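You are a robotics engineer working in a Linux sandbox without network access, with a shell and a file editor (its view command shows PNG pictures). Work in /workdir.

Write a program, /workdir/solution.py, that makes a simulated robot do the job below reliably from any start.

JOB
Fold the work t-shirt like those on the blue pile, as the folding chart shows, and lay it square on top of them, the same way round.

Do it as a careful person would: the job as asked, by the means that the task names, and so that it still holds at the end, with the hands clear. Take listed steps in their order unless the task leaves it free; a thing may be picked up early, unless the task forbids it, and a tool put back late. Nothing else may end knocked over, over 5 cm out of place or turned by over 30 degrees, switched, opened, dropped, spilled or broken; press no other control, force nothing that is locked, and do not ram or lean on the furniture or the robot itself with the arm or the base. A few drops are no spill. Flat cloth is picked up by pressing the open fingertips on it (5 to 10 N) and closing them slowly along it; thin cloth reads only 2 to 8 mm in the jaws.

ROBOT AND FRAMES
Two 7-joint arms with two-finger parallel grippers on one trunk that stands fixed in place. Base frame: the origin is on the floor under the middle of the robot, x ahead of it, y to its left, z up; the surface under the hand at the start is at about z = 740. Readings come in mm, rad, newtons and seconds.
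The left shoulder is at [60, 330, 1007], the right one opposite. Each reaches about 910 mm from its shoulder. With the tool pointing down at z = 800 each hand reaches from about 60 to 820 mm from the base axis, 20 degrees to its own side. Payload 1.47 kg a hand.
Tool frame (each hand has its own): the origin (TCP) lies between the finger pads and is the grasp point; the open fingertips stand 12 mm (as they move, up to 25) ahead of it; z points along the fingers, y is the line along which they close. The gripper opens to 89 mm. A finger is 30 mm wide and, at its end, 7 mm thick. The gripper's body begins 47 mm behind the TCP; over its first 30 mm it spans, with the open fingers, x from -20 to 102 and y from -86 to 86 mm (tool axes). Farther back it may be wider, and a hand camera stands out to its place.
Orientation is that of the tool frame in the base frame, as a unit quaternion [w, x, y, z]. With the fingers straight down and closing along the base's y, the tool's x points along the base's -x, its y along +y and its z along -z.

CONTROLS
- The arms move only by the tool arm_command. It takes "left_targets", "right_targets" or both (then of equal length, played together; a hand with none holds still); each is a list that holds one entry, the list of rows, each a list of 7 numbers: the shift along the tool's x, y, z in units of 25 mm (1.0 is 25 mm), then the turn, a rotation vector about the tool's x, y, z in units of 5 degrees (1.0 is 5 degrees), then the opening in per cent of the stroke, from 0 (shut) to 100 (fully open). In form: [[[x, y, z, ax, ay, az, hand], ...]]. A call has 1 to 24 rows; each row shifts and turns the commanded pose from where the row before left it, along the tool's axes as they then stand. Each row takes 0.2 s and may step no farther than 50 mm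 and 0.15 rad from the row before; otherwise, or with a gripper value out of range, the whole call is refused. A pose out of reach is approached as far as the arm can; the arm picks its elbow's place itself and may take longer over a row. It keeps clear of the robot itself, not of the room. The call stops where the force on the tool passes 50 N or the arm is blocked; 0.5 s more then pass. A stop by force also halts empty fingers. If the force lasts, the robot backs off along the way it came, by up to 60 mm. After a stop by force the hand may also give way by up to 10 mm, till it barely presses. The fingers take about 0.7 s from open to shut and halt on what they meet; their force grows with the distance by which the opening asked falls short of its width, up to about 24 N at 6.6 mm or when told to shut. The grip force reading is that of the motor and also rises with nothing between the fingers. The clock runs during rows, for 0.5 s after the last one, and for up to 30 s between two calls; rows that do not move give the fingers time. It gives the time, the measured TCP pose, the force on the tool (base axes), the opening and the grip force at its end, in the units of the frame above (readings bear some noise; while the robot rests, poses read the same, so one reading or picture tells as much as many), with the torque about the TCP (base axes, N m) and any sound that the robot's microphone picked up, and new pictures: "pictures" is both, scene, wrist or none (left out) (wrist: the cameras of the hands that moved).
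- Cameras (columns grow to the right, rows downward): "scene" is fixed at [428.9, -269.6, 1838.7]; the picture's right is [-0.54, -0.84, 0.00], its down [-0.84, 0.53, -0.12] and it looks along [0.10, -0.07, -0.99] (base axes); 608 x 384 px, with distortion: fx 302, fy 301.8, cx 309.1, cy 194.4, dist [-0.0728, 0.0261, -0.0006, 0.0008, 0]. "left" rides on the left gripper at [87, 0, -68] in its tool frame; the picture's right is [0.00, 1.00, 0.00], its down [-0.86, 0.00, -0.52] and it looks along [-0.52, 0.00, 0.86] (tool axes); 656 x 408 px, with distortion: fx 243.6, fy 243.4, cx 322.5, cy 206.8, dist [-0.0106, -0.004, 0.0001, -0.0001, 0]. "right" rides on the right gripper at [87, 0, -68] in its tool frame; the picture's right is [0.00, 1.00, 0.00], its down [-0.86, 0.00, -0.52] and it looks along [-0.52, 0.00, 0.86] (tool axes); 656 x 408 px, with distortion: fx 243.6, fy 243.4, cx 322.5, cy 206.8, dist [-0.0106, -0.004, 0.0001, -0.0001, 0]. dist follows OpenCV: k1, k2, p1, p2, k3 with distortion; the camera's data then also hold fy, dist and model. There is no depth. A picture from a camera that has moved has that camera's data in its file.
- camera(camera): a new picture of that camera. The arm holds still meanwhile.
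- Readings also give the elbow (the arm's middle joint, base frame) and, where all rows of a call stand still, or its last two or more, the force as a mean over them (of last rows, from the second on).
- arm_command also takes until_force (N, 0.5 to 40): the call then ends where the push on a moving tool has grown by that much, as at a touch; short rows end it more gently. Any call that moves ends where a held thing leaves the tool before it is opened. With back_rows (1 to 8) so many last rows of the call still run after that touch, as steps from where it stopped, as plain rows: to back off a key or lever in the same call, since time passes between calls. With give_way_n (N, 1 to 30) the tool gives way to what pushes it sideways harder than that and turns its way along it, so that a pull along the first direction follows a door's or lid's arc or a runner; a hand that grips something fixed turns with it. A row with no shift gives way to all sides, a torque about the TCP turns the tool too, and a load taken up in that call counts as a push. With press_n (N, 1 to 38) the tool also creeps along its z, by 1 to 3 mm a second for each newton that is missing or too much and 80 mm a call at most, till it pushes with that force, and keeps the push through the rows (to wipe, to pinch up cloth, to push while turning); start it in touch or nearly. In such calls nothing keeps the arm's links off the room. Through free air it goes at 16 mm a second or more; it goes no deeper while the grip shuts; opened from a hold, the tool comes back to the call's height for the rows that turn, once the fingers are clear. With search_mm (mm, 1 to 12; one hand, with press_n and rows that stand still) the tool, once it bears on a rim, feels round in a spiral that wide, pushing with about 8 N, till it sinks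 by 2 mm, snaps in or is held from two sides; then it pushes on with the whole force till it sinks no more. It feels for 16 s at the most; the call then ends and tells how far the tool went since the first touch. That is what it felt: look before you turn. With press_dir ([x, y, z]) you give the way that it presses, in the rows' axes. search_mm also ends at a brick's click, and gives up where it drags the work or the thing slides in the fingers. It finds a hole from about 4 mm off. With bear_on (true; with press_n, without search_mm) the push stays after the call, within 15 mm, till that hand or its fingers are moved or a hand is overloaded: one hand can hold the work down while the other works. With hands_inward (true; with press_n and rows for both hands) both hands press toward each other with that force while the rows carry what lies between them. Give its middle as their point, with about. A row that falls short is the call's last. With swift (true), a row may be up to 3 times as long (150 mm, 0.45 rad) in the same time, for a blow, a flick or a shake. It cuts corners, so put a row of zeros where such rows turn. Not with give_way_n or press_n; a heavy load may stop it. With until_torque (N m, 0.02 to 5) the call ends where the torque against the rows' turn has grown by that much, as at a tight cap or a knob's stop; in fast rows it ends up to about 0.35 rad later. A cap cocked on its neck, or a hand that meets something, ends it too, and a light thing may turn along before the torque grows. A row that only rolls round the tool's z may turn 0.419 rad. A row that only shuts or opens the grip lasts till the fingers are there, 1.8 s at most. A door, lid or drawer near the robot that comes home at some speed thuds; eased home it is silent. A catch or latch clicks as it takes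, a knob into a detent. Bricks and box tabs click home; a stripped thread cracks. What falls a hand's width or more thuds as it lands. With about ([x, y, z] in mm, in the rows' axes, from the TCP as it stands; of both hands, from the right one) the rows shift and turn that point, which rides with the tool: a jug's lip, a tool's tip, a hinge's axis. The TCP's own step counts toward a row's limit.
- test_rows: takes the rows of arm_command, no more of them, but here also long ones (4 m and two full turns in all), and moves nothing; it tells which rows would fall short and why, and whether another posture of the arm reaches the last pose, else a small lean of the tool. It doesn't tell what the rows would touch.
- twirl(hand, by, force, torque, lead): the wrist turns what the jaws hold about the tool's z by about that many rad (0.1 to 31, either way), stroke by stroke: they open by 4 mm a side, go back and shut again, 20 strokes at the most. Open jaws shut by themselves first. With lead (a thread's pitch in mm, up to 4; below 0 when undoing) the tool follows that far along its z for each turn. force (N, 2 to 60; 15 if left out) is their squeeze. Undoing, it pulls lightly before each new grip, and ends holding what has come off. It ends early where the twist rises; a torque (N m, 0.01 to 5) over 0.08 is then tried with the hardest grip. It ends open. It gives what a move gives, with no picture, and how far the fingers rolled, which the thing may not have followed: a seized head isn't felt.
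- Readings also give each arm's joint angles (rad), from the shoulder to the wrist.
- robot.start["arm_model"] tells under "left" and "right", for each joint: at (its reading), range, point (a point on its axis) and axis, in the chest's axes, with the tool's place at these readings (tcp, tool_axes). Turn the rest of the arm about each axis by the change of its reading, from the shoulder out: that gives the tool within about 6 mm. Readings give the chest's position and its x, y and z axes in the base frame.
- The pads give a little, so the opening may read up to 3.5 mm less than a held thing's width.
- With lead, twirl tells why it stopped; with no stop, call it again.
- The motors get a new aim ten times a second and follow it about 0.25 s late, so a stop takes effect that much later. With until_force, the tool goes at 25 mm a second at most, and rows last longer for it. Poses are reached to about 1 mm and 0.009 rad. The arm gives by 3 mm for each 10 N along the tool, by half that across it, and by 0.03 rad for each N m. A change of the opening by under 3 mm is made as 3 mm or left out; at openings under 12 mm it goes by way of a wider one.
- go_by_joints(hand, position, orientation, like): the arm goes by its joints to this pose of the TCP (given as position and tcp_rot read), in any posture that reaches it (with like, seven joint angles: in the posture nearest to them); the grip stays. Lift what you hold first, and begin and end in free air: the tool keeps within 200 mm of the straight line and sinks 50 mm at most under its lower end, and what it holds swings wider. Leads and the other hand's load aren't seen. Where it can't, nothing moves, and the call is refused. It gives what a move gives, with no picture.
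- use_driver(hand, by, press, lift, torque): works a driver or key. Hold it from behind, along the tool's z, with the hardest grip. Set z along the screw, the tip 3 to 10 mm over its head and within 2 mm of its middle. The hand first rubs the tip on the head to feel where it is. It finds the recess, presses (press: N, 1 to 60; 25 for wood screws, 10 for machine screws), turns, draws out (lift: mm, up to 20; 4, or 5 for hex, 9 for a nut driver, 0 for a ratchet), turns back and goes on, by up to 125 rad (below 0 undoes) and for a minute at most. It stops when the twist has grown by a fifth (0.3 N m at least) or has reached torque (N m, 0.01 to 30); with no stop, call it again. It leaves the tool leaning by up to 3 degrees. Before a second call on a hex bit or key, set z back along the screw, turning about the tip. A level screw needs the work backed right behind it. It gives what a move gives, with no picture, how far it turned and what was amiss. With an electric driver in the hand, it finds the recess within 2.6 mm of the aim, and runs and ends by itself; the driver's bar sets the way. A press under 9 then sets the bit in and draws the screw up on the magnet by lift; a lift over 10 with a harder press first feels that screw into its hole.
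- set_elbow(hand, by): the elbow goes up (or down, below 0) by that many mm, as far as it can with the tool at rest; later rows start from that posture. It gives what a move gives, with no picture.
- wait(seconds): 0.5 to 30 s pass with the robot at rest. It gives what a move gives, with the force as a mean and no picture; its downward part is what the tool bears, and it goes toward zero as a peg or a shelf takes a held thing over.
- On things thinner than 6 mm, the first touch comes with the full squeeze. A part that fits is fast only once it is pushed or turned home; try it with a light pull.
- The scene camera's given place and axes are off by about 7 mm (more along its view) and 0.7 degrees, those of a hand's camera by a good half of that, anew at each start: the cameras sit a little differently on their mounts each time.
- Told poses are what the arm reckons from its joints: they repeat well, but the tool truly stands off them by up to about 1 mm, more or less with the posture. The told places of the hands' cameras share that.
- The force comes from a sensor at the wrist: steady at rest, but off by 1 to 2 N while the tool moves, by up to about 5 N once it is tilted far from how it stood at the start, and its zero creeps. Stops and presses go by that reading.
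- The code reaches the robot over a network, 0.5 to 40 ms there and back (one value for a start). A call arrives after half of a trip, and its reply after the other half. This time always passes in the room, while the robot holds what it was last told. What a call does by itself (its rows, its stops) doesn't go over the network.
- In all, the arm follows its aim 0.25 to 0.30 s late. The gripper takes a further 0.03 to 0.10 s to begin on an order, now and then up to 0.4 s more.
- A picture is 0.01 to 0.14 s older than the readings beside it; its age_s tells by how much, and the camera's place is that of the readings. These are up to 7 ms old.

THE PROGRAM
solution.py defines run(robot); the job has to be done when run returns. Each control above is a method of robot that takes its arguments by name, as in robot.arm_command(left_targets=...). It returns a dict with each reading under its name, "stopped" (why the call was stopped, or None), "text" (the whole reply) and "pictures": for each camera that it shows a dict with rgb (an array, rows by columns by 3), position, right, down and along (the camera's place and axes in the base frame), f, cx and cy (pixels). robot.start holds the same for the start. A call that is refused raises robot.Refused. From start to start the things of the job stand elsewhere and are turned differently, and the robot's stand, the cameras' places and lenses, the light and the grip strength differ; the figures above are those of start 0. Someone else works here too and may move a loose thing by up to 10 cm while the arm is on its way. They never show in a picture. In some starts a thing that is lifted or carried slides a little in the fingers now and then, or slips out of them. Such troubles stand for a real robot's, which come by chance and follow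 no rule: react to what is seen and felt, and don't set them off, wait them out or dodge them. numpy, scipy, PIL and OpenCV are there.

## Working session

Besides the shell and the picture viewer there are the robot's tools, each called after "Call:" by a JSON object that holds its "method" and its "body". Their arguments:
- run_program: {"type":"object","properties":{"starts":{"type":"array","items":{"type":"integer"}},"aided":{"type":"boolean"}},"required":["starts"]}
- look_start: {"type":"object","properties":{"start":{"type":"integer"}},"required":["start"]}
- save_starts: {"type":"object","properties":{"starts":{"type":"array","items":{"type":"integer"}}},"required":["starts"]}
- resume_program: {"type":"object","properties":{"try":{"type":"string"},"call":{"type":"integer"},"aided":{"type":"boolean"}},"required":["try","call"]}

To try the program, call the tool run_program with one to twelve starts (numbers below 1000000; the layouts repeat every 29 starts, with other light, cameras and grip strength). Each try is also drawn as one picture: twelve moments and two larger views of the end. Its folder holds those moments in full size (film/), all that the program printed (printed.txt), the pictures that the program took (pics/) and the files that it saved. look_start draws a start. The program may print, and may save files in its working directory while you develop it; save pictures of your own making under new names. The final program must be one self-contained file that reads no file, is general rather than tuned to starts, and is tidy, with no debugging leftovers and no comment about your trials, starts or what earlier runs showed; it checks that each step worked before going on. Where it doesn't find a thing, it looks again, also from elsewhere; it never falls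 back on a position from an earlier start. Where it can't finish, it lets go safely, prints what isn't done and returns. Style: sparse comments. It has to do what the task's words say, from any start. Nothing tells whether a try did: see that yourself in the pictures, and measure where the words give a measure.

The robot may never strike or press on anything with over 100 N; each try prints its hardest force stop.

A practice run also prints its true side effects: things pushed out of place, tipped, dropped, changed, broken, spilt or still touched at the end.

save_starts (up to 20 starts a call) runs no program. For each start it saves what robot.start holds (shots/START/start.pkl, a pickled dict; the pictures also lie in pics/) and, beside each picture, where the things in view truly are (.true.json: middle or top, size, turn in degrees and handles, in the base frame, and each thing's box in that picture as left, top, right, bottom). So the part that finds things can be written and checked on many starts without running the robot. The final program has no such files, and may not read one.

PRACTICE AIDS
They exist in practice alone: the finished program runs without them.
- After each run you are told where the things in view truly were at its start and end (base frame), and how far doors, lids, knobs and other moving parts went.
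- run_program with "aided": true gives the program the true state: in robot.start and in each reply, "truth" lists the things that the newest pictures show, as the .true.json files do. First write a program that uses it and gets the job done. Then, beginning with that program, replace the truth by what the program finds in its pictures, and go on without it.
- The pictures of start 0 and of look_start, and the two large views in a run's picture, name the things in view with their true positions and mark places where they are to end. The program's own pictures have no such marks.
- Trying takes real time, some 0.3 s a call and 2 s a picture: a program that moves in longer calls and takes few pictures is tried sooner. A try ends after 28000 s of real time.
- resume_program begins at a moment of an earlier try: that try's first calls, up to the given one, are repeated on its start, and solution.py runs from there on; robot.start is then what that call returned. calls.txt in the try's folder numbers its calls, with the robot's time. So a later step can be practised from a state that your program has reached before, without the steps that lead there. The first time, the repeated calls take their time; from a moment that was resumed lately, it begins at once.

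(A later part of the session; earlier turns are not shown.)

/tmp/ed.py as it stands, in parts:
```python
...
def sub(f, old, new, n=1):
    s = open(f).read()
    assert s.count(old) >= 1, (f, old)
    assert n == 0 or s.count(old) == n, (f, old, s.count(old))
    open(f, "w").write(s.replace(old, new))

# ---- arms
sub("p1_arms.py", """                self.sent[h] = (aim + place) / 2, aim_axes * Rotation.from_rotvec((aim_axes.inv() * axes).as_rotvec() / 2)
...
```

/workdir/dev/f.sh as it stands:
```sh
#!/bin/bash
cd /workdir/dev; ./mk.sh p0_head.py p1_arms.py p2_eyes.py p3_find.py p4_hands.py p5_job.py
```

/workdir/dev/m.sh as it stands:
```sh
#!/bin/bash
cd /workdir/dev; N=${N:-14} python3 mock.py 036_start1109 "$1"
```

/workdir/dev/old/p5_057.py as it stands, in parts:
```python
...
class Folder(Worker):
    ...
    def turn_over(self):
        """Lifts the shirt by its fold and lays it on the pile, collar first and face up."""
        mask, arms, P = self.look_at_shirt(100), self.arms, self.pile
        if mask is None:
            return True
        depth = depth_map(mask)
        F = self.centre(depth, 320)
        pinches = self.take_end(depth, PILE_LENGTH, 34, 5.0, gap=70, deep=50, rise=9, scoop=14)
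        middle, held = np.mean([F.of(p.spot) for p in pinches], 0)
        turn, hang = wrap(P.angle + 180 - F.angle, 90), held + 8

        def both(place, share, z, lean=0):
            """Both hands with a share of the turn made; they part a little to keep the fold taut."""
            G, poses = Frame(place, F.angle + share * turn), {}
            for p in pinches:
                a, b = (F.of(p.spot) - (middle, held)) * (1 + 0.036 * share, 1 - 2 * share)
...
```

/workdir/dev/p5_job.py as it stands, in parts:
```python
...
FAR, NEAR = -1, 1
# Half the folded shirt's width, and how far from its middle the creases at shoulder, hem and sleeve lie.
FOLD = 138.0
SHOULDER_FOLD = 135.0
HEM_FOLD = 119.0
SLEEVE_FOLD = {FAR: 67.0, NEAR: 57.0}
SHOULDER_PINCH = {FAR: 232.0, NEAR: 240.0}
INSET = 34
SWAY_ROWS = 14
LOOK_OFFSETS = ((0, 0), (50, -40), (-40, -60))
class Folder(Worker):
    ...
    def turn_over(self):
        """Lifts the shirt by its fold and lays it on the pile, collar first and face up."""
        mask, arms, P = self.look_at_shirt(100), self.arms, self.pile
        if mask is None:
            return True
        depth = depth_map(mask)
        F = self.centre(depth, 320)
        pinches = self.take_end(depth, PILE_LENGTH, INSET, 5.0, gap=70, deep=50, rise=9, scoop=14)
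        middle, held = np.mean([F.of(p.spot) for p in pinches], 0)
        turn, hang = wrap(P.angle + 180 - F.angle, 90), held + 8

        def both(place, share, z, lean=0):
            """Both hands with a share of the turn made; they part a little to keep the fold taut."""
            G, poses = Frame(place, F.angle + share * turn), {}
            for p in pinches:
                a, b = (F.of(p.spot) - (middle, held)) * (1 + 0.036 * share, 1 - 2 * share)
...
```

```bash
cd /workdir/dev; cat p3_find.py p4_hands.py
```

```text
# ---------------------------------------------------------------- finding things

# The flat shirt: across from its middle, and down from the collar's points.
TOP_LINE = np.array([(0, 20), (45, 15), (79, 0), (200, 83), (356, 208)], float)
LAID_LINE = np.array([(0, 22), (45, 16), (78, 0), (110, 20), (140, 32), (200, 54)], float)
HALF_BODY = 236.0
BODY_LENGTH = 675.0
PILE_LINE = np.array([(0, 13), (40, 10), (67, 0), (85, 16), (130, 29)], float)
HALF_PILE = 140.0
PILE_LENGTH = 362.0
PILE_MIDDLE = 178.0
PILE_TOP = TABLE + 59


class Frame:
    """Garment coordinates: a runs to the left when looking toward the collar, b toward the hem."""

    def __init__(self, origin, angle):
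        self.origin, self.angle = np.array(origin, float), angle
        self.up, self.left = unit(angle), unit(angle + 90)

    def at(self, a, b):
        return self.origin + np.multiply.outer(a, self.left) - np.multiply.outer(b, self.up)

    def of(self, xy):
        return np.stack([(xy - self.origin) @ self.left, (self.origin - xy) @ self.up], -1)


def blobs(plan, least=300e2):
    """Cloth regions of at least that area, largest first."""
    labels, count = ndimage.label(plan.cloth)
    masks = [ndimage.binary_fill_holes(labels == k) for k in 1 + np.flatnonzero(
        np.bincount(labels.ravel(), minlength=count + 1)[1:] * CELL ** 2 > least)]
    return sorted(masks, key=np.sum, reverse=True)


def depth_map(mask):
    """Distance into a region from its outline; negative outside."""
    inside, outside = (cv2.distanceTransform(m.astype(np.uint8), cv2.DIST_L2, 5) for m in (mask, ~mask))
    return CELL * np.where(mask, inside - 0.5, 0.5 - outside)


def outline_along(depth, start, way, span=70.0):
    """Where the region ends, going along a unit direction, within span of start."""
    steps = np.arange(-span, span, 0.5)
    inside = probe(depth, cells(start + steps[:, None] * way)) > 0
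    ends = steps[:-1][inside[:-1] & ~inside[1:]]
    if not len(ends):
        raise Trouble("an edge of the shirt is not where it should be")
    return start + way * ends[np.abs(ends).argmin()]


def near_edge(plan):
    """The x of the table's near edge."""
    red = np.where(plan.seen & ~plan.cloth, np.log(plan.rgb[..., 0] + 10), np.nan)
    xs, ys = GRID[2:-2, 0, 0], GRID[0, :, 1]
    rise = np.nan_to_num(red[4:] - red[:-4])[:, (ys > -600) & (ys < 400)].clip(0, 0.4).mean(1)
    return xs[(xs < 420) & (rise > 0.2)].max(initial=xs[0]) - CELL


def shows_print(plan, mask):
    """Whether the light lettering of the shirt's front shows in a region."""
    red = plan.rgb[..., 0][depth_map(mask) > 20]
    return (red > 2.2 * np.median(red) + 10).sum() * CELL ** 2 > 300


def top_line(reach, line=TOP_LINE):
    """Points and outward normals along the shirt's top outline, out to a = +-reach."""
    a = np.arange(-reach, reach + 1.0, 10.0)
    b = np.interp(np.abs(a), *line.T)
    normal = np.c_[np.gradient(b, a), -np.ones_like(a)]
    return np.c_[a, b], normal / length(normal)[:, None]


def best_frame(fit, start, steps, fine):
    """The frame near a start that a function likes best, and that function's value."""
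    v = np.r_[start.origin, start.angle]
    best = minimize(lambda v: -fit(Frame(v[:2], v[2])), v, method="Nelder-Mead",
                    options={"initial_simplex": np.vstack([v, v + np.diag(steps)]), "xatol": fine, "fatol": fine / 500})
    return Frame(best.x[:2], best.x[2]), -best.fun


def find_shoulders(mask):
    """The frame that puts collar, shoulders and sleeve tops on the region's outline, and the share that fits."""
    depth = depth_map(mask)
    points, normal = top_line(330)

    def fit(frame):
        off = [probe(depth, cells(frame.at(*(points + s * normal).T))) + s for s in (-12, 12)]
        return np.exp(-0.5 * (off[0] ** 2 + off[1] ** 2) / 7 ** 2).mean()

    rim = GRID[::3, ::3][np.abs(depth[::3, ::3]) < 3]
    options = []
    for angle in range(0, 360, 4):
        frame = Frame((0, 0), angle)
        origins = rim - frame.at(*TOP_LINE[2])
        off = [probe(depth, cells(origins[:, None] + frame.at(*(points + s * normal)[::2].T))) + s for s in (-12, 12)]
        score = np.exp(-0.5 * (off[0] ** 2 + off[1] ** 2) / 12 ** 2).mean(1)
        options.append((score.max(), *origins[score.argmax()], angle))
    fits = [best_frame(fit, Frame((x, y), angle), (5, 5, 2), 0.1) for _, x, y, angle in sorted(options)[-8:]]
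    frame, share = max(fits, key=lambda f: f[1])
    return Frame(frame.origin, wrap(frame.angle)), share


def fit_outline(depth, guess, points, normal, width=8.0, tether=np.inf):
    """The frame near the guess that puts the points on a region's outline, and the share that fits.

    The tether limits how far the collar may stray sideways from the guess.
    """
    def fit(frame, width):
        off = [probe(depth, cells(frame.at(*(points + s * normal).T))) + s for s in (-6, 6)]
        strain = (guess.of(frame.origin)[0] / tether) ** 2
        return np.exp(-0.25 * (off[0] ** 2 + off[1] ** 2) / width ** 2).mean() - strain

    rough, _ = best_frame(lambda frame: fit(frame, 3 * width), guess, (6, 6, 1.5), 0.05)
    return best_frame(lambda frame: fit(frame, width), rough, (6, 6, 1.5), 0.05)


def side(a, first, last, last_a=None):
    """Points and outward normals along one side of a garment."""
    b = np.arange(first, last + 1.0, 20.0)
    return np.c_[np.linspace(a, last_a or a, len(b)), b], np.c_[0 * b + np.sign(a), 0 * b]


def joined(*parts):
    return [np.concatenate(p) for p in zip(*parts)]


def across(b, reach):
    """Points and outward normals along a garment's lower end."""
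    a = np.arange(-reach, reach + 1.0, 20.0)
    return np.c_[a, 0 * a + b], np.c_[0 * a, 0 * a + 1]


def find_pile(plan, like=None):
    """The share that fits, frame and points of the topmost shirt on the pile (turned about like that, if given)."""
    outline = joined(top_line(125, PILE_LINE), side(HALF_PILE, 50, 340), side(-HALF_PILE, 50, 340),
                     across(PILE_LENGTH, 120))
    fits = [(0.0, None, None)]
    for mask in blobs(plan, 700e2):
        middle, _, angle = cv2.minAreaRect(GRID[mask].astype(np.float32))
        depth = depth_map(mask)
        for turn in angle + np.arange(0, 360, 90):
            if like is None or abs(wrap(turn - like)) < 45:
                frame, share = fit_outline(depth, Frame(middle + unit(turn) * PILE_MIDDLE, wrap(turn)), *outline, 5.0)
                fits.append((share, frame, GRID[mask]))
    return max(fits, key=lambda f: f[0])
# ---------------------------------------------------------------- handling cloth

class Pinch:
    """A pinch at an edge: the inner finger pins the cloth, the outer one slides up to it along the table.

    Far from the shoulder the jaws are skewed so that the tool can lean for reach with both fingers down.
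    """

    def __init__(self, hand, edge, inward, camera, gap=45.0, deep=35.0, rise=2.0, scoop=3.0, cant=0.0):
        self.hand, self.edge, self.outward = hand, edge, -inward
        self.spot, self.rise, self.level = edge + deep * inward, rise, TABLE - 2.5
        skew, tilt = np.mgrid[-60:61:5, -32:33:2].reshape(2, -1)
        ways, asides = unit(heading(inward) + skew), tilt[:, None] * unit(heading(inward) + skew + 90)
        gaps = np.minimum(gap / np.cos(np.radians(skew)), max(gap, 70.0))
        first = [pose(self.spot - w * g / 2, TABLE, 0, g, a + w * math.degrees(rise / g))
                 for w, g, a in zip(ways, gaps, asides)]
        last = [pose(self.spot, TABLE, 0, 0, a + w * scoop) for w, a in zip(ways, asides)]
        lacking = np.maximum(reach(hand, first)[1], 0) + np.maximum(reach(hand, last)[1], 0)
        best = (np.hypot(skew / 2.5, tilt - cant) + 20 * lacking).argmin()
        self.inward, self.aside, self.gap, self.skew = ways[best], asides[best], gaps[best], skew[best]
        # Sliding outward under load close to the shoulder would wedge the arm.
        radial = self.spot - SHOULDER[hand][:2]
        self.wedges = length(radial) < 470 and radial @ self.inward > 0.5 * length(radial)
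        self.give, self.ease, self.scoop = (0.3, 1.0, 0.0) if self.wedges else (0.0, 0.0, scoop)
        self.grip = self.spot - self.give * self.gap * self.inward
        self.yaw = jaw_yaw(hand, heading(inward), camera) + self.skew

    def pose(self, share=1.0, wiggle=0.0):
        """The pose with a share of the first gap left."""
        gap = share * self.gap
        most = max(math.atan(self.rise / (self.gap + 7)), math.radians(self.scoop))
        lean = min(math.atan(self.rise / (gap + 7)), most)
        middle = self.spot - self.inward * (gap / 2 + (1 - share) * self.give * self.gap)
        leaning = pose(middle, 0, self.yaw + wiggle, gap, math.degrees(max(lean, -0.1)) * self.inward + self.aside)
        return standing(self.hand, leaning, self.level + (1 - share) * self.ease)

    def balance(self, push, torque):
        """Corrects height and lean from what the wrist feels; tells whether both fingers bore well."""
        inner = 0.5 + (torque[0] * self.inward[1] - torque[1] * self.inward[0]) / max(push, 2.0) / (self.gap + 7)
        change = 0.0 if push < 2 else 1.4 if inner > 0.8 else -0.9 if inner < 0.1 else 0.0
        self.rise += change
        self.level = max(self.level + np.clip(0.3 * (push - PRESS), -2.5, 6.0) - 0.5 * max(change, 0), TABLE - 6)
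        return not change and abs(push - PRESS) < 4


class Worker:
    """Looking and the basic moves with cloth."""

    def __init__(self, robot):
        self.arms = Arms(robot)
        self.mounts = dict.fromkeys(HANDS)
        self.offset = np.zeros(2)
        self.views()

    def views(self):
        pictures = self.arms.reply["pictures"]
        for h in HANDS:
            if h in pictures and self.mounts[h] is None and self.arms.gap(h) > OPEN - 1:
                self.mounts[h] = find_mount(pictures[h])
        return [View(pictures[h], np.zeros(6) if self.mounts[h] is None else self.mounts[h], self.arms.gap(h))
                for h in HANDS if h in pictures]

    def lookout(self, hand, xy):
        return pose(xy + self.offset, 1190, wrap(-90, MID_YAW[hand]), OPEN, (0, 14))

    def look(self, **places):
        """Pictures from the hands, high over their places."""
        arms, goals = self.arms, {h: self.lookout(h, xy) for h, xy in places.items()}
        arms.move({h: changed(arms.at[h], z=max(arms.at[h][2], 900)) for h in goals}, goals, {"rows": 2},
                  pictures="wrist")
        views = self.views()
        for h in goals:
            if arms.elbow_swivel(h) > SWIVEL:
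                arms.reposture(h, goals[h])
        return views

    def pinch(self, *pinches, least=1.8, watch=True):
        """Press the open fingertips on the cloth and close them along it, till each holds at least that much."""
        arms = self.arms

        def above(height):
            return {p.hand: changed(p.pose(), z=p.pose()[2] + height) for p in pinches}

        arms.move(above(80), above(40) | {"rows": 2}, pictures="wrist" if watch else None)
        if any(arms.miss(p.hand) > 8 for p in pinches):
            raise Trouble("a hand cannot reach the cloth")
        if watch:
            depth = depth_map(Plan(self.views()).cloth)
            for p in pinches:
                outline_along(depth, p.edge, p.outward, 22.0)
        free = {p.hand: (arms.force(p.hand)[2], arms.torque(p.hand)) for p in pinches}
        arms.move(above(8), above(0) | {"rows": 2}, skips=0)
        for _ in range(4):
            if all([p.balance(arms.force(p.hand)[2] - free[p.hand][0], arms.torque(p.hand) - free[p.hand][1])
                    for p in pinches]):
                break
            arms.move(above(0) | {"rows": 2}, skips=0)
        arms.move(*[{p.hand: p.pose(share, 1.5 * (k % 2)) for p in pinches}
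                    for k, share in enumerate([1, 0.8, 0.6, 0.4, 0.2, 0, 0, 0])],
                  skips=0, **({"press_n": PRESS} if any(p.wedges for p in pinches) else {}))
        self.check_grip([p.hand for p in pinches], least)

    def check_grip(self, hands, least=0.8):
        for h in hands:
            if self.arms.gap(h) < least:
                raise Trouble(f"the {h} hand holds too little cloth")

    def swing(self, goals, height):
        """Carry what the hands hold over to the goals in an arc."""
        starts = {h: self.arms.at[h] for h in goals}
        legs = []
        for turn in np.linspace(0, math.pi, 7)[1:]:
            share, up = (1 - math.cos(turn)) / 2, [0, 0, height * math.sin(turn), 0, 0, 0, 0]
            legs.append({h: p + share * (goals[h] - p) + up for h, p in starts.items()})
        self.arms.move(*legs, step=25)

    def release(self, hands, way, follow):
        """Open the hands and draw them off along a way, then up."""
        def gone(by, rise):
            return {h: changed(self.arms.at[h], by * way, z=self.arms.at[h][2] + rise, gap=40) for h in hands}

        self.arms.move(gone(0, 0) | {"rows": 2}, gone(follow, 5) | {"step": 25}, gone(follow + 10, 90))

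    def smooth_off(self, way, *path):
        """Open both hands ahead of the trailing finger, which then strokes the held end flat: path of (way, z)."""
        legs = [{h: changed(self.arms.at[h], (by + 22) * way, z=z, gap=50) for h in HANDS} for by, z in path]
        self.arms.move(legs[0] | {"rows": 3}, *legs[1:], step=22)

    def let_go(self):
        """Set down whatever the hands hold, open them and lift them clear."""
        arms = self.arms
        arms.at = {h: arms.read_pose(h, p[3], p[4]) for h, p in arms.at.items()}
        holding = [h for h in HANDS if arms.at[h][4] == 0 and arms.gap(h) > 0.8]
        if holding and all(arms.at[h][2] > TABLE + 40 for h in holding):
            with suppress(Trouble):
                arms.move({h: changed(arms.at[h], z=TABLE + 25) for h in holding}, until_force=8)
        for h, away in (("right", -70), ("left", 70)):
            p = changed(arms.at[h], z=arms.at[h][2] + 4, gap=max(arms.at[h][4], 45))
            with suppress(Trouble):
                arms.move({h: p, "rows": 3}, {h: changed(p, z=max(p[2], PILE_TOP + 70))},
                          {h: changed(p, (0, away), z=max(p[2], 950))})
                arms.reposture(h, arms.at[h])
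```

```bash
cd /workdir/dev; cp p5_job.py old/p5_job_059.py; python3 - <<'E'
exec(open("/tmp/ed.py").read().split("# ---- arms")[0])
sub("p5_job.py", """# Half the folded shirt's width, and how far from its middle the creases at shoulder, hem and sleeve lie.
FOLD = 138.0
SHOULDER_FOLD = 135.0
HEM_FOLD = 119.0
SLEEVE_FOLD = {FAR: 67.0, NEAR: 57.0}
SHOULDER_PINCH = {FAR: 232.0, NEAR: 240.0}
INSET = 34
""", """# Distances from the shirt's middle line: its folded sides, the creases, and where the shoulders are taken.
FOLD = 138.0
SHOULDER_FOLD = 134.0
HEM_FOLD = 119.0
SLEEVE_FOLD = {FAR: 60.0, NEAR: 56.0}
SHOULDER_PINCH = {FAR: 232.0, NEAR: 240.0}
""")
sub("p5_job.py", "PILE_LENGTH, INSET, 5.0", "PILE_LENGTH, 34, 5.0")
E
grep -n INSET *.py; ./f.sh; cat mk.sh; wc -l ../solution.py; awk 'length>120' ../solution.py; python3 -m pyflakes ../solution.py 2>&1 | head; N=80 ./m.sh "['000','005','006','009','020','028','034','046','055','056','064','070','076','080','084','086','087','096','097','101','112','113','116','123','125']" | tail -5; grep -c dbg ../solution.py
```

```text
var.py:2:VARIANTS = [dict(INSET=34),dict(INSET=27)]
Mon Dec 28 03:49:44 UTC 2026
#!/bin/bash
cd /workdir/dev; cat "$@" > ../solution.py; python3 -m py_compile ../solution.py; date
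1031 ../solution.py
python3.13: No module named pyflakes
Trying again: the pile is not to be seen.
Trying again: the pile is not to be seen.
Stopped: the pile is not to be seen. Not done: slide the pile back to its place.
mock time 226
0
```

```bash
cd /workdir/dev; ./f.sh; tail -25 ../solution.py; cp ../solution.py old/solution_060.py; grep -n "open(\|truth\|VARIANT" ../solution.py
```

```text
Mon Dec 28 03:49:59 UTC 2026
            try:
                self.achieve(*step)
            except Exception as trouble:
                print(f"Stopped: {trouble}. Not done: {'; '.join(what for what, *_ in steps[k:])}.")
                with suppress(Exception):
                    self.let_go()
                return False
        return True


def run(robot):
    folder = Folder(robot)
    done = folder.work(("lay the shirt out face down", folder.spread),
                       ("brush its shoulders flat", folder.open_shoulders),
                       ("fold the far side in", folder.fold_side, FAR),
                       ("fold the near side in", folder.fold_side, NEAR),
                       ("fold the sleeves in", folder.fold_sleeves),
                       ("fold the hem up", folder.fold_hem),
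                       ("bring the pile within reach", folder.fetch_pile),
                       ("turn the shirt over onto the pile", folder.turn_over),
                       ("have it lie square and face up", folder.check_stack))
    if folder.home is not None:
        done &= folder.work(("slide the pile back to its place", folder.slide_pile, folder.home))
    if done:
        print("The shirt lies folded on the pile.")
```

Call:
{"method": "run_program", "body": {"starts": [1225,1226,1227,1228,1229,1230,1231,1232,1233,1234,1235,1236]}}

```text
start 1225: the program ran to its end; ended at 306 s after 100 calls; force stops 0; side effects: none; picture: runs/060_start1225/film.png
truly, at the start (base frame, mm): work t-shirt middle [440.0, 14.0, 751.0], its own corners (two of the hem, then the upper outer ends) [[594.0, 18.0, 766.0], [352.0, 128.0, 790.0], [537.0, -285.0, 741.0], [342.0, 323.0, 741.0]], the middle of its top edge [623.0, 87.0, 742.0], 47% lying open; folded work t-shirt middle [469.0, -556.0, 789.0], turned -85.0 degrees; folded work t-shirt middle [484.0, -548.0, 769.0], turned -84.0 degrees; folded work t-shirt middle [478.0, -546.0, 749.0], turned -87.0 degrees; folding chart middle [848.0, -556.0, 875.0], turned -86.0 degrees
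truly, at the end (base frame, mm): work t-shirt middle [447.0, -560.0, 813.0], its own corners (two of the hem, then the upper outer ends) [[573.0, -471.0, 804.0], [585.0, -629.0, 803.0], [522.0, -570.0, 816.0], [527.0, -566.0, 823.0]], the middle of its top edge [632.0, -528.0, 800.0], 29% lying open; folded work t-shirt middle [462.0, -553.0, 789.0], turned -86.0 degrees; folded work t-shirt middle [477.0, -544.0, 769.0], turned -85.0 degrees
The shirt lies folded on the pile.

start 1226: the program ran to its end; ended at 347 s after 108 calls; force stops 0; side effects: none; picture: runs/060_start1226/film.png
truly, at the start (base frame, mm): work t-shirt middle [485.0, -43.0, 751.0], its own corners (two of the hem, then the upper outer ends) [[629.0, 8.0, 766.0], [365.0, 38.0, 790.0], [669.0, -298.0, 741.0], [295.0, 221.0, 741.0]], the middle of its top edge [635.0, 83.0, 742.0], 47% lying open; folded work t-shirt middle [520.0, -564.0, 789.0], turned -95.0 degrees; folded work t-shirt middle [537.0, -570.0, 769.0], turned -94.0 degrees
truly, at the end (base frame, mm): work t-shirt middle [485.0, -553.0, 813.0], its own corners (two of the hem, then the upper outer ends) [[607.0, -491.0, 802.0], [601.0, -663.0, 803.0], [551.0, -556.0, 809.0], [569.0, -564.0, 826.0]], the middle of its top edge [676.0, -570.0, 800.0], 30% lying open; folded work t-shirt middle [507.0, -559.0, 789.0], turned -97.0 degrees; folded work t-shirt middle [523.0, -565.0, 769.0], turned -95.0 degrees
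The shirt lies folded on the pile.

start 1227: the program ran to its end; ended at 300 s after 100 calls; force stops 0; side effects: none; picture: runs/060_start1227/film.png
truly, at the start (base frame, mm): work t-shirt middle [391.0, -26.0, 751.0], its own corners (two of the hem, then the upper outer ends) [[541.0, 5.0, 766.0], [283.0, 71.0, 790.0], [537.0, -304.0, 741.0], [240.0, 262.0, 741.0]], the middle of its top edge [557.0, 78.0, 742.0], 47% lying open; folded work t-shirt middle [460.0, -512.0, 789.0], turned -96.0 degrees; folded work t-shirt middle [477.0, -520.0, 769.0], turned -95.0 degrees; folded work t-shirt middle [471.0, -516.0, 749.0], turned -98.0 degrees
truly, at the end (base frame, mm): work t-shirt middle [427.0, -513.0, 811.0], its own corners (two of the hem, then the upper outer ends) [[559.0, -458.0, 803.0], [547.0, -613.0, 803.0], [516.0, -532.0, 813.0], [516.0, -515.0, 809.0]], the middle of its top edge [619.0, -531.0, 800.0], 31% lying open; folded work t-shirt middle [444.0, -510.0, 789.0], turned -98.0 degrees; folded work t-shirt middle [461.0, -518.0, 769.0], turned -96.0 degrees
The shirt lies folded on the pile.

start 1228: the program ran to its end; ended at 312 s after 102 calls; force stops 0; side effects: none; picture: runs/060_start1228/film.png
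truly, at the start (base frame, mm): work t-shirt middle [418.0, 57.0, 751.0], its own corners (two of the hem, then the upper outer ends) [[569.0, 84.0, 766.0], [313.0, 158.0, 790.0], [557.0, -224.0, 741.0], [275.0, 349.0, 741.0]], the middle of its top edge [587.0, 157.0, 742.0], 47% lying open
truly, at the end (base frame, mm): work t-shirt middle [403.0, -554.0, 812.0], its own corners (two of the hem, then the upper outer ends) [[526.0, -500.0, 803.0], [537.0, -640.0, 803.0], [492.0, -536.0, 807.0], [494.0, -563.0, 816.0]], the middle of its top edge [587.0, -551.0, 800.0], 29% lying open; folded work t-shirt middle [424.0, -553.0, 789.0], turned -93.0 degrees; folded work t-shirt middle [442.0, -555.0, 769.0], turned -92.0 degrees
The shirt lies folded on the pile.

start 1229: the program ran to its end; ended at 316 s after 104 calls; force stops 0; side effects: none; picture: runs/060_start1229/film.png
truly, at the start (base frame, mm): work t-shirt middle [479.0, 3.0, 751.0], its own corners (two of the hem, then the upper outer ends) [[621.0, 60.0, 766.0], [356.0, 80.0, 790.0], [673.0, -244.0, 741.0], [279.0, 259.0, 741.0]], the middle of its top edge [624.0, 135.0, 742.0], 47% lying open; folded work t-shirt middle [489.0, -524.0, 789.0], turned -95.0 degrees; folded work t-shirt middle [506.0, -530.0, 769.0], turned -94.0 degrees
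truly, at the end (base frame, mm): work t-shirt middle [458.0, -526.0, 812.0], its own corners (two of the hem, then the upper outer ends) [[595.0, -451.0, 804.0], [574.0, -645.0, 803.0], [548.0, -544.0, 809.0], [546.0, -515.0, 809.0]], the middle of its top edge [650.0, -534.0, 800.0], 32% lying open; folded work t-shirt middle [471.0, -520.0, 789.0], turned -96.0 degrees; folded work t-shirt middle [488.0, -526.0, 769.0], turned -95.0 degrees
The shirt lies folded on the pile.

start 1230: the program ran to its end; ended at 318 s after 103 calls; force stops 0; side effects: none; picture: runs/060_start1230/film.png
truly, at the start (base frame, mm): work t-shirt middle [479.0, 5.0, 751.0], its own corners (two of the hem, then the upper outer ends) [[632.0, 7.0, 766.0], [391.0, 121.0, 790.0], [571.0, -295.0, 741.0], [384.0, 316.0, 741.0]], the middle of its top edge [662.0, 76.0, 742.0], 47% lying open; folded work t-shirt middle [457.0, -532.0, 789.0], turned -87.0 degrees; folded work t-shirt middle [472.0, -527.0, 769.0], turned -86.0 degrees; folded work t-shirt middle [466.0, -525.0, 749.0], turned -88.0 degrees; folding chart middle [794.0, -507.0, 875.0], turned -92.0 degrees
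truly, at the end (base frame, mm): work t-shirt middle [433.0, -535.0, 812.0], its own corners (two of the hem, then the upper outer ends) [[544.0, -446.0, 801.0], [554.0, -602.0, 807.0], [535.0, -540.0, 814.0], [535.0, -526.0, 823.0]], the middle of its top edge [622.0, -505.0, 801.0], 31% lying open; folded work t-shirt middle [450.0, -530.0, 789.0], turned -87.0 degrees; folded work t-shirt middle [466.0, -523.0, 769.0], turned -86.0 degrees
The shirt lies folded on the pile.

start 1231: the program ran to its end; ended at 322 s after 103 calls; force stops 0; side effects: none; picture: runs/060_start1231/film.png
truly, at the start (base frame, mm): work t-shirt middle [421.0, 86.0, 751.0], its own corners (two of the hem, then the upper outer ends) [[572.0, 112.0, 766.0], [316.0, 186.0, 790.0], [560.0, -196.0, 741.0], [278.0, 377.0, 741.0]], the middle of its top edge [590.0, 185.0, 742.0], 48% lying open; folded work t-shirt middle [417.0, -509.0, 789.0], turned -94.0 degrees; folded work t-shirt middle [435.0, -513.0, 769.0], turned -92.0 degrees; folded work t-shirt middle [428.0, -510.0, 749.0], turned -95.0 degrees
truly, at the end (base frame, mm): work t-shirt middle [405.0, -504.0, 811.0], its own corners (two of the hem, then the upper outer ends) [[552.0, -429.0, 812.0], [545.0, -600.0, 806.0], [494.0, -517.0, 816.0], [477.0, -521.0, 825.0]], the middle of its top edge [584.0, -513.0, 801.0], 30% lying open; folded work t-shirt middle [428.0, -505.0, 789.0], turned -95.0 degrees; folded work t-shirt middle [445.0, -509.0, 769.0], turned -93.0 degrees
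The shirt lies folded on the pile.

start 1232: the program ran to its end; ended at 370 s after 131 calls; force stops 2, the hardest at 50 N; side effects: none; picture: runs/060_start1232/film.png
truly, at the start (base frame, mm): work t-shirt middle [481.0, -60.0, 751.0], its own corners (two of the hem, then the upper outer ends) [[632.0, -34.0, 766.0], [377.0, 40.0, 790.0], [618.0, -342.0, 741.0], [339.0, 232.0, 741.0]], the middle of its top edge [651.0, 38.0, 742.0], 47% lying open; folded work t-shirt middle [542.0, -546.0, 789.0], turned -97.0 degrees; folded work t-shirt middle [558.0, -554.0, 769.0], turned -96.0 degrees; folded work t-shirt middle [552.0, -549.0, 749.0], turned -98.0 degrees
truly, at the end (base frame, mm): work t-shirt middle [516.0, -552.0, 812.0], its own corners (two of the hem, then the upper outer ends) [[674.0, -498.0, 806.0], [637.0, -703.0, 800.0], [592.0, -541.0, 806.0], [606.0, -559.0, 814.0]], the middle of its top edge [689.0, -594.0, 800.0], 30% lying open; folded work t-shirt middle [529.0, -543.0, 789.0], turned -98.0 degrees; folded work t-shirt middle [545.0, -552.0, 769.0], turned -97.0 degrees
Trying again: a move was stopped: stopped in row 6 (right hand): the force on the tool passed its limit at 50 N (the readings are from after the stop); the commanded pose is now the measured one.
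Trying again: a move was stopped: stopped in row 5 (right hand): the force on the tool passed its limit at 50 N (the readings are from after the stop); the commanded pose is now the measured one.
The shirt lies folded on the pile.

start 1233: the program ran to its end; ended at 336 s after 110 calls; force stops 0; side effects: none; picture: runs/060_start1233/film.png
truly, at the start (base frame, mm): work t-shirt middle [438.0, 26.0, 751.0], its own corners (two of the hem, then the upper outer ends) [[587.0, 60.0, 766.0], [328.0, 122.0, 790.0], [590.0, -248.0, 741.0], [281.0, 311.0, 741.0]], the middle of its top edge [602.0, 134.0, 742.0], 47% lying open; folded work t-shirt middle [422.0, -544.0, 789.0], turned -93.0 degrees; folded work t-shirt middle [439.0, -547.0, 769.0], turned -92.0 degrees; folded work t-shirt middle [432.0, -544.0, 749.0], turned -95.0 degrees
truly, at the end (base frame, mm): work t-shirt middle [398.0, -539.0, 813.0], its own corners (two of the hem, then the upper outer ends) [[543.0, -476.0, 804.0], [523.0, -652.0, 803.0], [482.0, -536.0, 806.0], [490.0, -558.0, 814.0]], the middle of its top edge [586.0, -553.0, 801.0], 30% lying open; folded work t-shirt middle [416.0, -538.0, 789.0], turned -94.0 degrees; folded work t-shirt middle [433.0, -541.0, 769.0], turned -93.0 degrees
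The shirt lies folded on the pile.

start 1234: the program ran to its end; ended at 327 s after 108 calls; force stops 0; side effects: none; picture: runs/060_start1234/film.png
truly, at the start (base frame, mm): work t-shirt middle [481.0, -22.0, 751.0], its own corners (two of the hem, then the upper outer ends) [[630.0, 11.0, 766.0], [372.0, 74.0, 790.0], [631.0, -298.0, 741.0], [326.0, 263.0, 741.0]], the middle of its top edge [646.0, 84.0, 742.0], 47% lying open; folded work t-shirt middle [453.0, -574.0, 789.0], turned -99.0 degrees
truly, at the end (base frame, mm): work t-shirt middle [431.0, -580.0, 813.0], its own corners (two of the hem, then the upper outer ends) [[570.0, -533.0, 810.0], [541.0, -704.0, 803.0], [531.0, -608.0, 807.0], [529.0, -572.0, 816.0]], the middle of its top edge [615.0, -617.0, 800.0], 30% lying open; folded work t-shirt middle [451.0, -574.0, 789.0], turned -100.0 degrees; folded work t-shirt middle [467.0, -582.0, 769.0], turned -99.0 degrees
The shirt lies folded on the pile.

start 1235: the program ran to its end; ended at 325 s after 104 calls; force stops 0; side effects: none; picture: runs/060_start1235/film.png
truly, at the start (base frame, mm): work t-shirt middle [486.0, 18.0, 751.0], its own corners (two of the hem, then the upper outer ends) [[631.0, 68.0, 766.0], [367.0, 101.0, 790.0], [666.0, -239.0, 741.0], [300.0, 284.0, 741.0]], the middle of its top edge [638.0, 142.0, 742.0], 47% lying open; folded work t-shirt middle [479.0, -540.0, 789.0], turned -103.0 degrees; folded work t-shirt middle [494.0, -546.0, 769.0], turned -102.0 degrees; folded work t-shirt middle [489.0, -537.0, 749.0], turned -105.0 degrees
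truly, at the end (base frame, mm): work t-shirt middle [452.0, -525.0, 811.0], its own corners (two of the hem, then the upper outer ends) [[614.0, -481.0, 803.0], [555.0, -674.0, 804.0], [518.0, -518.0, 804.0], [538.0, -537.0, 824.0]], the middle of its top edge [635.0, -568.0, 801.0], 31% lying open; folded work t-shirt middle [465.0, -532.0, 789.0], turned -105.0 degrees; folded work t-shirt middle [481.0, -536.0, 769.0], turned -104.0 degrees
The shirt lies folded on the pile.

start 1236: the program ran to its end; ended at 306 s after 96 calls; force stops 0; side effects: none; picture: runs/060_start1236/film.png
truly, at the start (base frame, mm): work t-shirt middle [474.0, -65.0, 751.0], its own corners (two of the hem, then the upper outer ends) [[620.0, -19.0, 766.0], [357.0, 21.0, 790.0], [647.0, -327.0, 741.0], [295.0, 206.0, 741.0]], the middle of its top edge [629.0, 55.0, 742.0], 47% lying open; folded work t-shirt middle [479.0, -612.0, 789.0], turned -95.0 degrees; folded work t-shirt middle [496.0, -618.0, 769.0], turned -94.0 degrees; folded work t-shirt middle [489.0, -615.0, 749.0], turned -97.0 degrees
truly, at the end (base frame, mm): work t-shirt middle [460.0, -609.0, 812.0], its own corners (two of the hem, then the upper outer ends) [[602.0, -571.0, 804.0], [593.0, -690.0, 803.0], [541.0, -598.0, 812.0], [558.0, -619.0, 820.0]], the middle of its top edge [644.0, -611.0, 800.0], 29% lying open; folded work t-shirt middle [478.0, -611.0, 789.0], turned -96.0 degrees; folded work t-shirt middle [495.0, -616.0, 769.0], turned -95.0 degrees
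The shirt lies folded on the pile.
```

```bash
cd /workdir/dev; python3 fu.py 060; cat fu.py; cat hm2.py; cat ../runs/060_start1232/calls.txt | cut -c1-170 | sed -n 1,135p
```

```text
060_start1225 103 122 pile 6.6 packet turn 0.6 neck [ 4. -1.] foot [  0. 361.] 0.71
060_start1226 117 134 pile -4.4 packet turn 1.9 neck [14. -0.] foot [  2. 362.] 0.62
060_start1227 105 123 pile -4.6 packet turn 1.0 neck [ 7. -7.] foot [  1. 355.] 0.57
060_start1228 108 125 pile -0.0 packet turn 0.1 neck [8. 6.] foot [  7. 368.] 0.67
060_start1229 109 127 pile -3.1 packet turn 1.2 neck [10. -9.] foot [  2. 353.] 0.59
060_start1230 107 126 pile 5.3 packet turn 3.2 neck [16. -5.] foot [ -4. 356.] 0.62
060_start1231 107 126 pile -2.5 packet turn 0.4 neck [10.  7.] foot [  8. 369.] 0.73
060_start1232 139 156 pile -5.6 packet turn -1.7 neck [-15.  -2.] foot [ -4. 360.] 0.74
060_start1233 117 135 pile -1.5 packet turn 1.6 neck [ 9. -1.] foot [ -1. 360.] 0.64
060_start1234 116 134 pile -7.2 packet turn -0.7 neck [-8.  1.] foot [ -4. 363.] 0.63
060_start1235 109 127 pile -12.6 packet turn 1.3 neck [17. -3.] foot [  8. 359.] 0.64
060_start1236 102 119 pile -3.4 packet turn 2.8 neck [13.  1.] foot [ -4. 363.] 0.75
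from off import *
# fu.py RUN: packet on the pile right after it was laid, with the pile's top shirt as found just before (needs no log)
ims=[];labs=[]
for d in [x for r in sys.argv[1:] for x in dirs(r)]:
    G=groups(d); solo=[not os.path.exists(f'{d}/pics/{g}_left.png') for g in G]
    k=max(i for i,s in enumerate(solo) if not s and any(solo[i:]) and any(solo[:i]) and views(d,[G[i]])[0].place[2]>1200)
    before=max(i for i in range(k) if solo[i]); after=min(i for i in range(k,len(G)) if solo[i])
    s,P,_=find_pile(Plan(views(d,[G[before]]),PILE_TOP-20),0)
    plan=Plan(views(d,[G[after]]),float(os.environ.get('Z',812)))
    s2,Q,_=find_pile(Plan(views(d,[G[after]]),PILE_TOP+10),0)
    res=float(os.environ.get('RES',1.25))
    a,b=np.meshgrid(np.arange(200,-200,-res),np.arange(-50,420,res))
    uv=cells(P.origin+a[...,None]*P.left-b[...,None]*P.up).astype(np.float32)
    med=np.median(plan.rgb[plan.cloth].max(1))
    im=np.ascontiguousarray(np.clip(255*(cv2.remap(plan.rgb,uv,None,cv2.INTER_CUBIC).clip(0)*(160/med)/255)**0.9,0,255).astype(np.uint8)[...,::-1])
    px=lambda a,b:(int((200-a)/res),int((b+50)/res))
    cv2.rectangle(im,px(143,-8),px(-143,364),(0,255,0),1)
    print(os.path.basename(d),G[before],G[after],'pile %.1f'%P.angle,'packet turn %.1f'%(Q.angle-P.angle),'neck',P.of(Q.at(0,0)).round(),'foot',P.of(Q.at(0,362)).round(),round(s2,2))
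    ims.append(im);labs.append(os.path.basename(d)[4:])
sheet(ims,int(os.environ.get('C',4)),'/workdir/v/a.png',labs)
from off import *
# hm2.py RUN: height map of the packet on the pile from the program's own pictures (needs no log)
ims=[];labs=[]
for d in [x for r in sys.argv[1:] for x in dirs(r)]:
    G=groups(d); solo=[not os.path.exists(f'{d}/pics/{g}_left.png') for g in G]
    if not any(solo): continue
    k=max(i for i,s in enumerate(solo) if not s and any(solo[i:]) and any(solo[:i]) and views(d,[G[i]])[0].place[2]>1200)
    before=max(i for i in range(k) if solo[i]); after=min(i for i in range(k,len(G)) if solo[i])
    s,P,_=find_pile(Plan(views(d,[G[before]]),PILE_TOP-20),0)
    V=[views(d,[G[k]])[-1],views(d,[G[after]])[-1]]
    top=None
    if os.path.exists(d+'/log.txt'):
        top=[float(l.split()[-1])-799 for l in open(d+'/log.txt') if l.startswith('on pile')][0]
    res=1.25
    a,b=np.meshgrid(np.arange(200,-200,-res),np.arange(-50,420,res))
    xy=P.origin+a[...,None]*P.left-b[...,None]*P.up
    zs=np.arange(795,850,1.0); sc=[]
    gr=[np.log(v.rgb.sum(2)+20).astype(np.float32) for v in V]
    gr=[cv2.GaussianBlur(g,(0,0),0.8)-cv2.GaussianBlur(g,(0,0),4) for g in gr]
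    for z in zs:
        w=[cv2.remap(g,v.project(xy,z).astype(np.float32),None,cv2.INTER_LINEAR) for g,v in zip(gr,V)]
        w=[x/np.sqrt(cv2.GaussianBlur(x*x,(0,0),3)+1e-5) for x in w]
        sc.append(cv2.GaussianBlur(w[0]*w[1],(0,0),9))
    sc=np.array(sc); H=zs[sc.argmax(0)]-799; q=sc.max(0)
    H=cv2.medianBlur(H.astype(np.float32),5)
    inside=(abs(a)<115)&(b>35)&(b<340)
    good=inside&(q>0.2)
    pc=np.percentile(H[good],[5,25,50,90,98])
    print(os.path.basename(d),'base %d'%length(V[0].place-V[1].place),'good %.2f'%(good.sum()/inside.sum()),'q %.2f'%np.median(q[inside]),pc,'true top',top)
    im=cv2.applyColorMap(np.clip((H-10)*255/35,0,255).astype(np.uint8),cv2.COLORMAP_TURBO); im[q<0.2]=0
    px=lambda a,b:(int((200-a)/res),int((b+50)/res))
    cv2.rectangle(im,px(143,-8),px(-143,364),(255,255,255),1)
    ims.append(im);labs.append(os.path.basename(d)[4:]+' top %s'%top)
sheet(ims,4,'/workdir/v/a.png',labs)
1 1.6 s arm_command
2 4.7 s go_by_joints
3 10.1 s go_by_joints
4 11.5 s arm_command
5 14.4 s arm_command
6 18.4 s arm_command
7 20.0 s arm_command
8 21.4 s arm_command
9 23.6 s arm_command
10 29.9 s arm_command
11 33.9 s arm_command
12 40.6 s arm_command
13 43.6 s arm_command
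14 48.0 s arm_command
15 50.1 s go_by_joints
16 52.9 s go_by_joints
17 57.1 s arm_command
18 66.2 s arm_command
19 67.7 s arm_command
20 70.9 s arm_command
21 79.4 s arm_command
22 81.0 s arm_command
23 85.2 s arm_command
24 88.3 s go_by_joints
25 91.2 s go_by_joints
26 95.4 s arm_command
27 101.2 s arm_command
28 102.8 s arm_command
29 107.0 s arm_command
30 110.5 s arm_command
31 112.5 s arm_command
32 113.5 s arm_command
33 114.5 s arm_command
34 116.7 s arm_command
35 118.5 s arm_command
36 121.3 s arm_command
37 123.5 s arm_command
38 126.3 s arm_command
39 130.7 s arm_command
40 131.9 s arm_command
41 132.9 s arm_command
42 133.9 s arm_command
43 136.1 s arm_command
44 138.7 s arm_command
45 140.7 s arm_command
46 143.5 s arm_command
47 146.6 s arm_command
48 147.9 s arm_command
49 148.9 s arm_command
50 151.1 s arm_command
51 154.1 s arm_command
52 156.1 s arm_command
53 157.8 s arm_command
54 159.1 s arm_command
55 161.2 s arm_command
56 164.8 s arm_command
57 166.7 s arm_command
58 169.4 s arm_command
59 172.8 s go_by_joints
60 175.8 s go_by_joints
61 178.4 s arm_command
62 179.9 s arm_command
63 181.5 s arm_command
64 183.3 s arm_command
65 184.1 s arm_command
66 184.9 s arm_command
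67 185.7 s arm_command
68 186.5 s arm_command
69 187.3 s arm_command
70 190.0 s arm_command
71 190.9 s go_by_joints
72 195.6 s arm_command
73 197.6 s go_by_joints
74 200.7 s go_by_joints
75 203.4 s go_by_joints
76 206.0 s arm_command
77 207.5 s arm_command
78 208.5 s arm_command
79 209.9 s arm_command
80 211.7 s arm_command
81 212.5 s arm_command
82 213.3 s arm_command
83 214.1 s arm_command
84 214.9 s arm_command
85 215.7 s arm_command
86 218.4 s arm_command
87 219.2 s go_by_joints
88 223.6 s arm_command
89 225.5 s go_by_joints
90 228.6 s go_by_joints
91 231.1 s go_by_joints
92 233.1 s arm_command
93 234.5 s arm_command
94 235.5 s arm_command
95 237.9 s arm_command
96 243.2 s arm_command
97 246.7 s arm_command
98 249.5 s arm_command
99 253.9 s arm_command
100 255.7 s go_by_joints
101 257.7 s go_by_joints
102 259.1 s arm_command
103 260.7 s arm_command
104 266.5 s arm_command
105 268.4 s arm_command
106 272.6 s arm_command
107 288.6 s arm_command
108 290.4 s arm_command
109 295.8 s arm_command
110 297.4 s arm_command
111 299.7 s arm_command
112 302.8 s go_by_joints
113 305.1 s go_by_joints
114 307.1 s arm_command
115 308.5 s arm_command
116 309.5 s arm_command
117 312.2 s arm_command
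118 316.6 s arm_command
119 322.0 s arm_command
120 325.6 s arm_command
121 329.8 s arm_command
122 332.1 s arm_command
123 334.8 s arm_command
124 338.4 s arm_command
125 340.8 s arm_command
126 342.4 s arm_command
127 345.3 s arm_command
128 349.5 s arm_command
129 365.0 s arm_command
130 366.8 s arm_command
131 369.6 s arm_command
```

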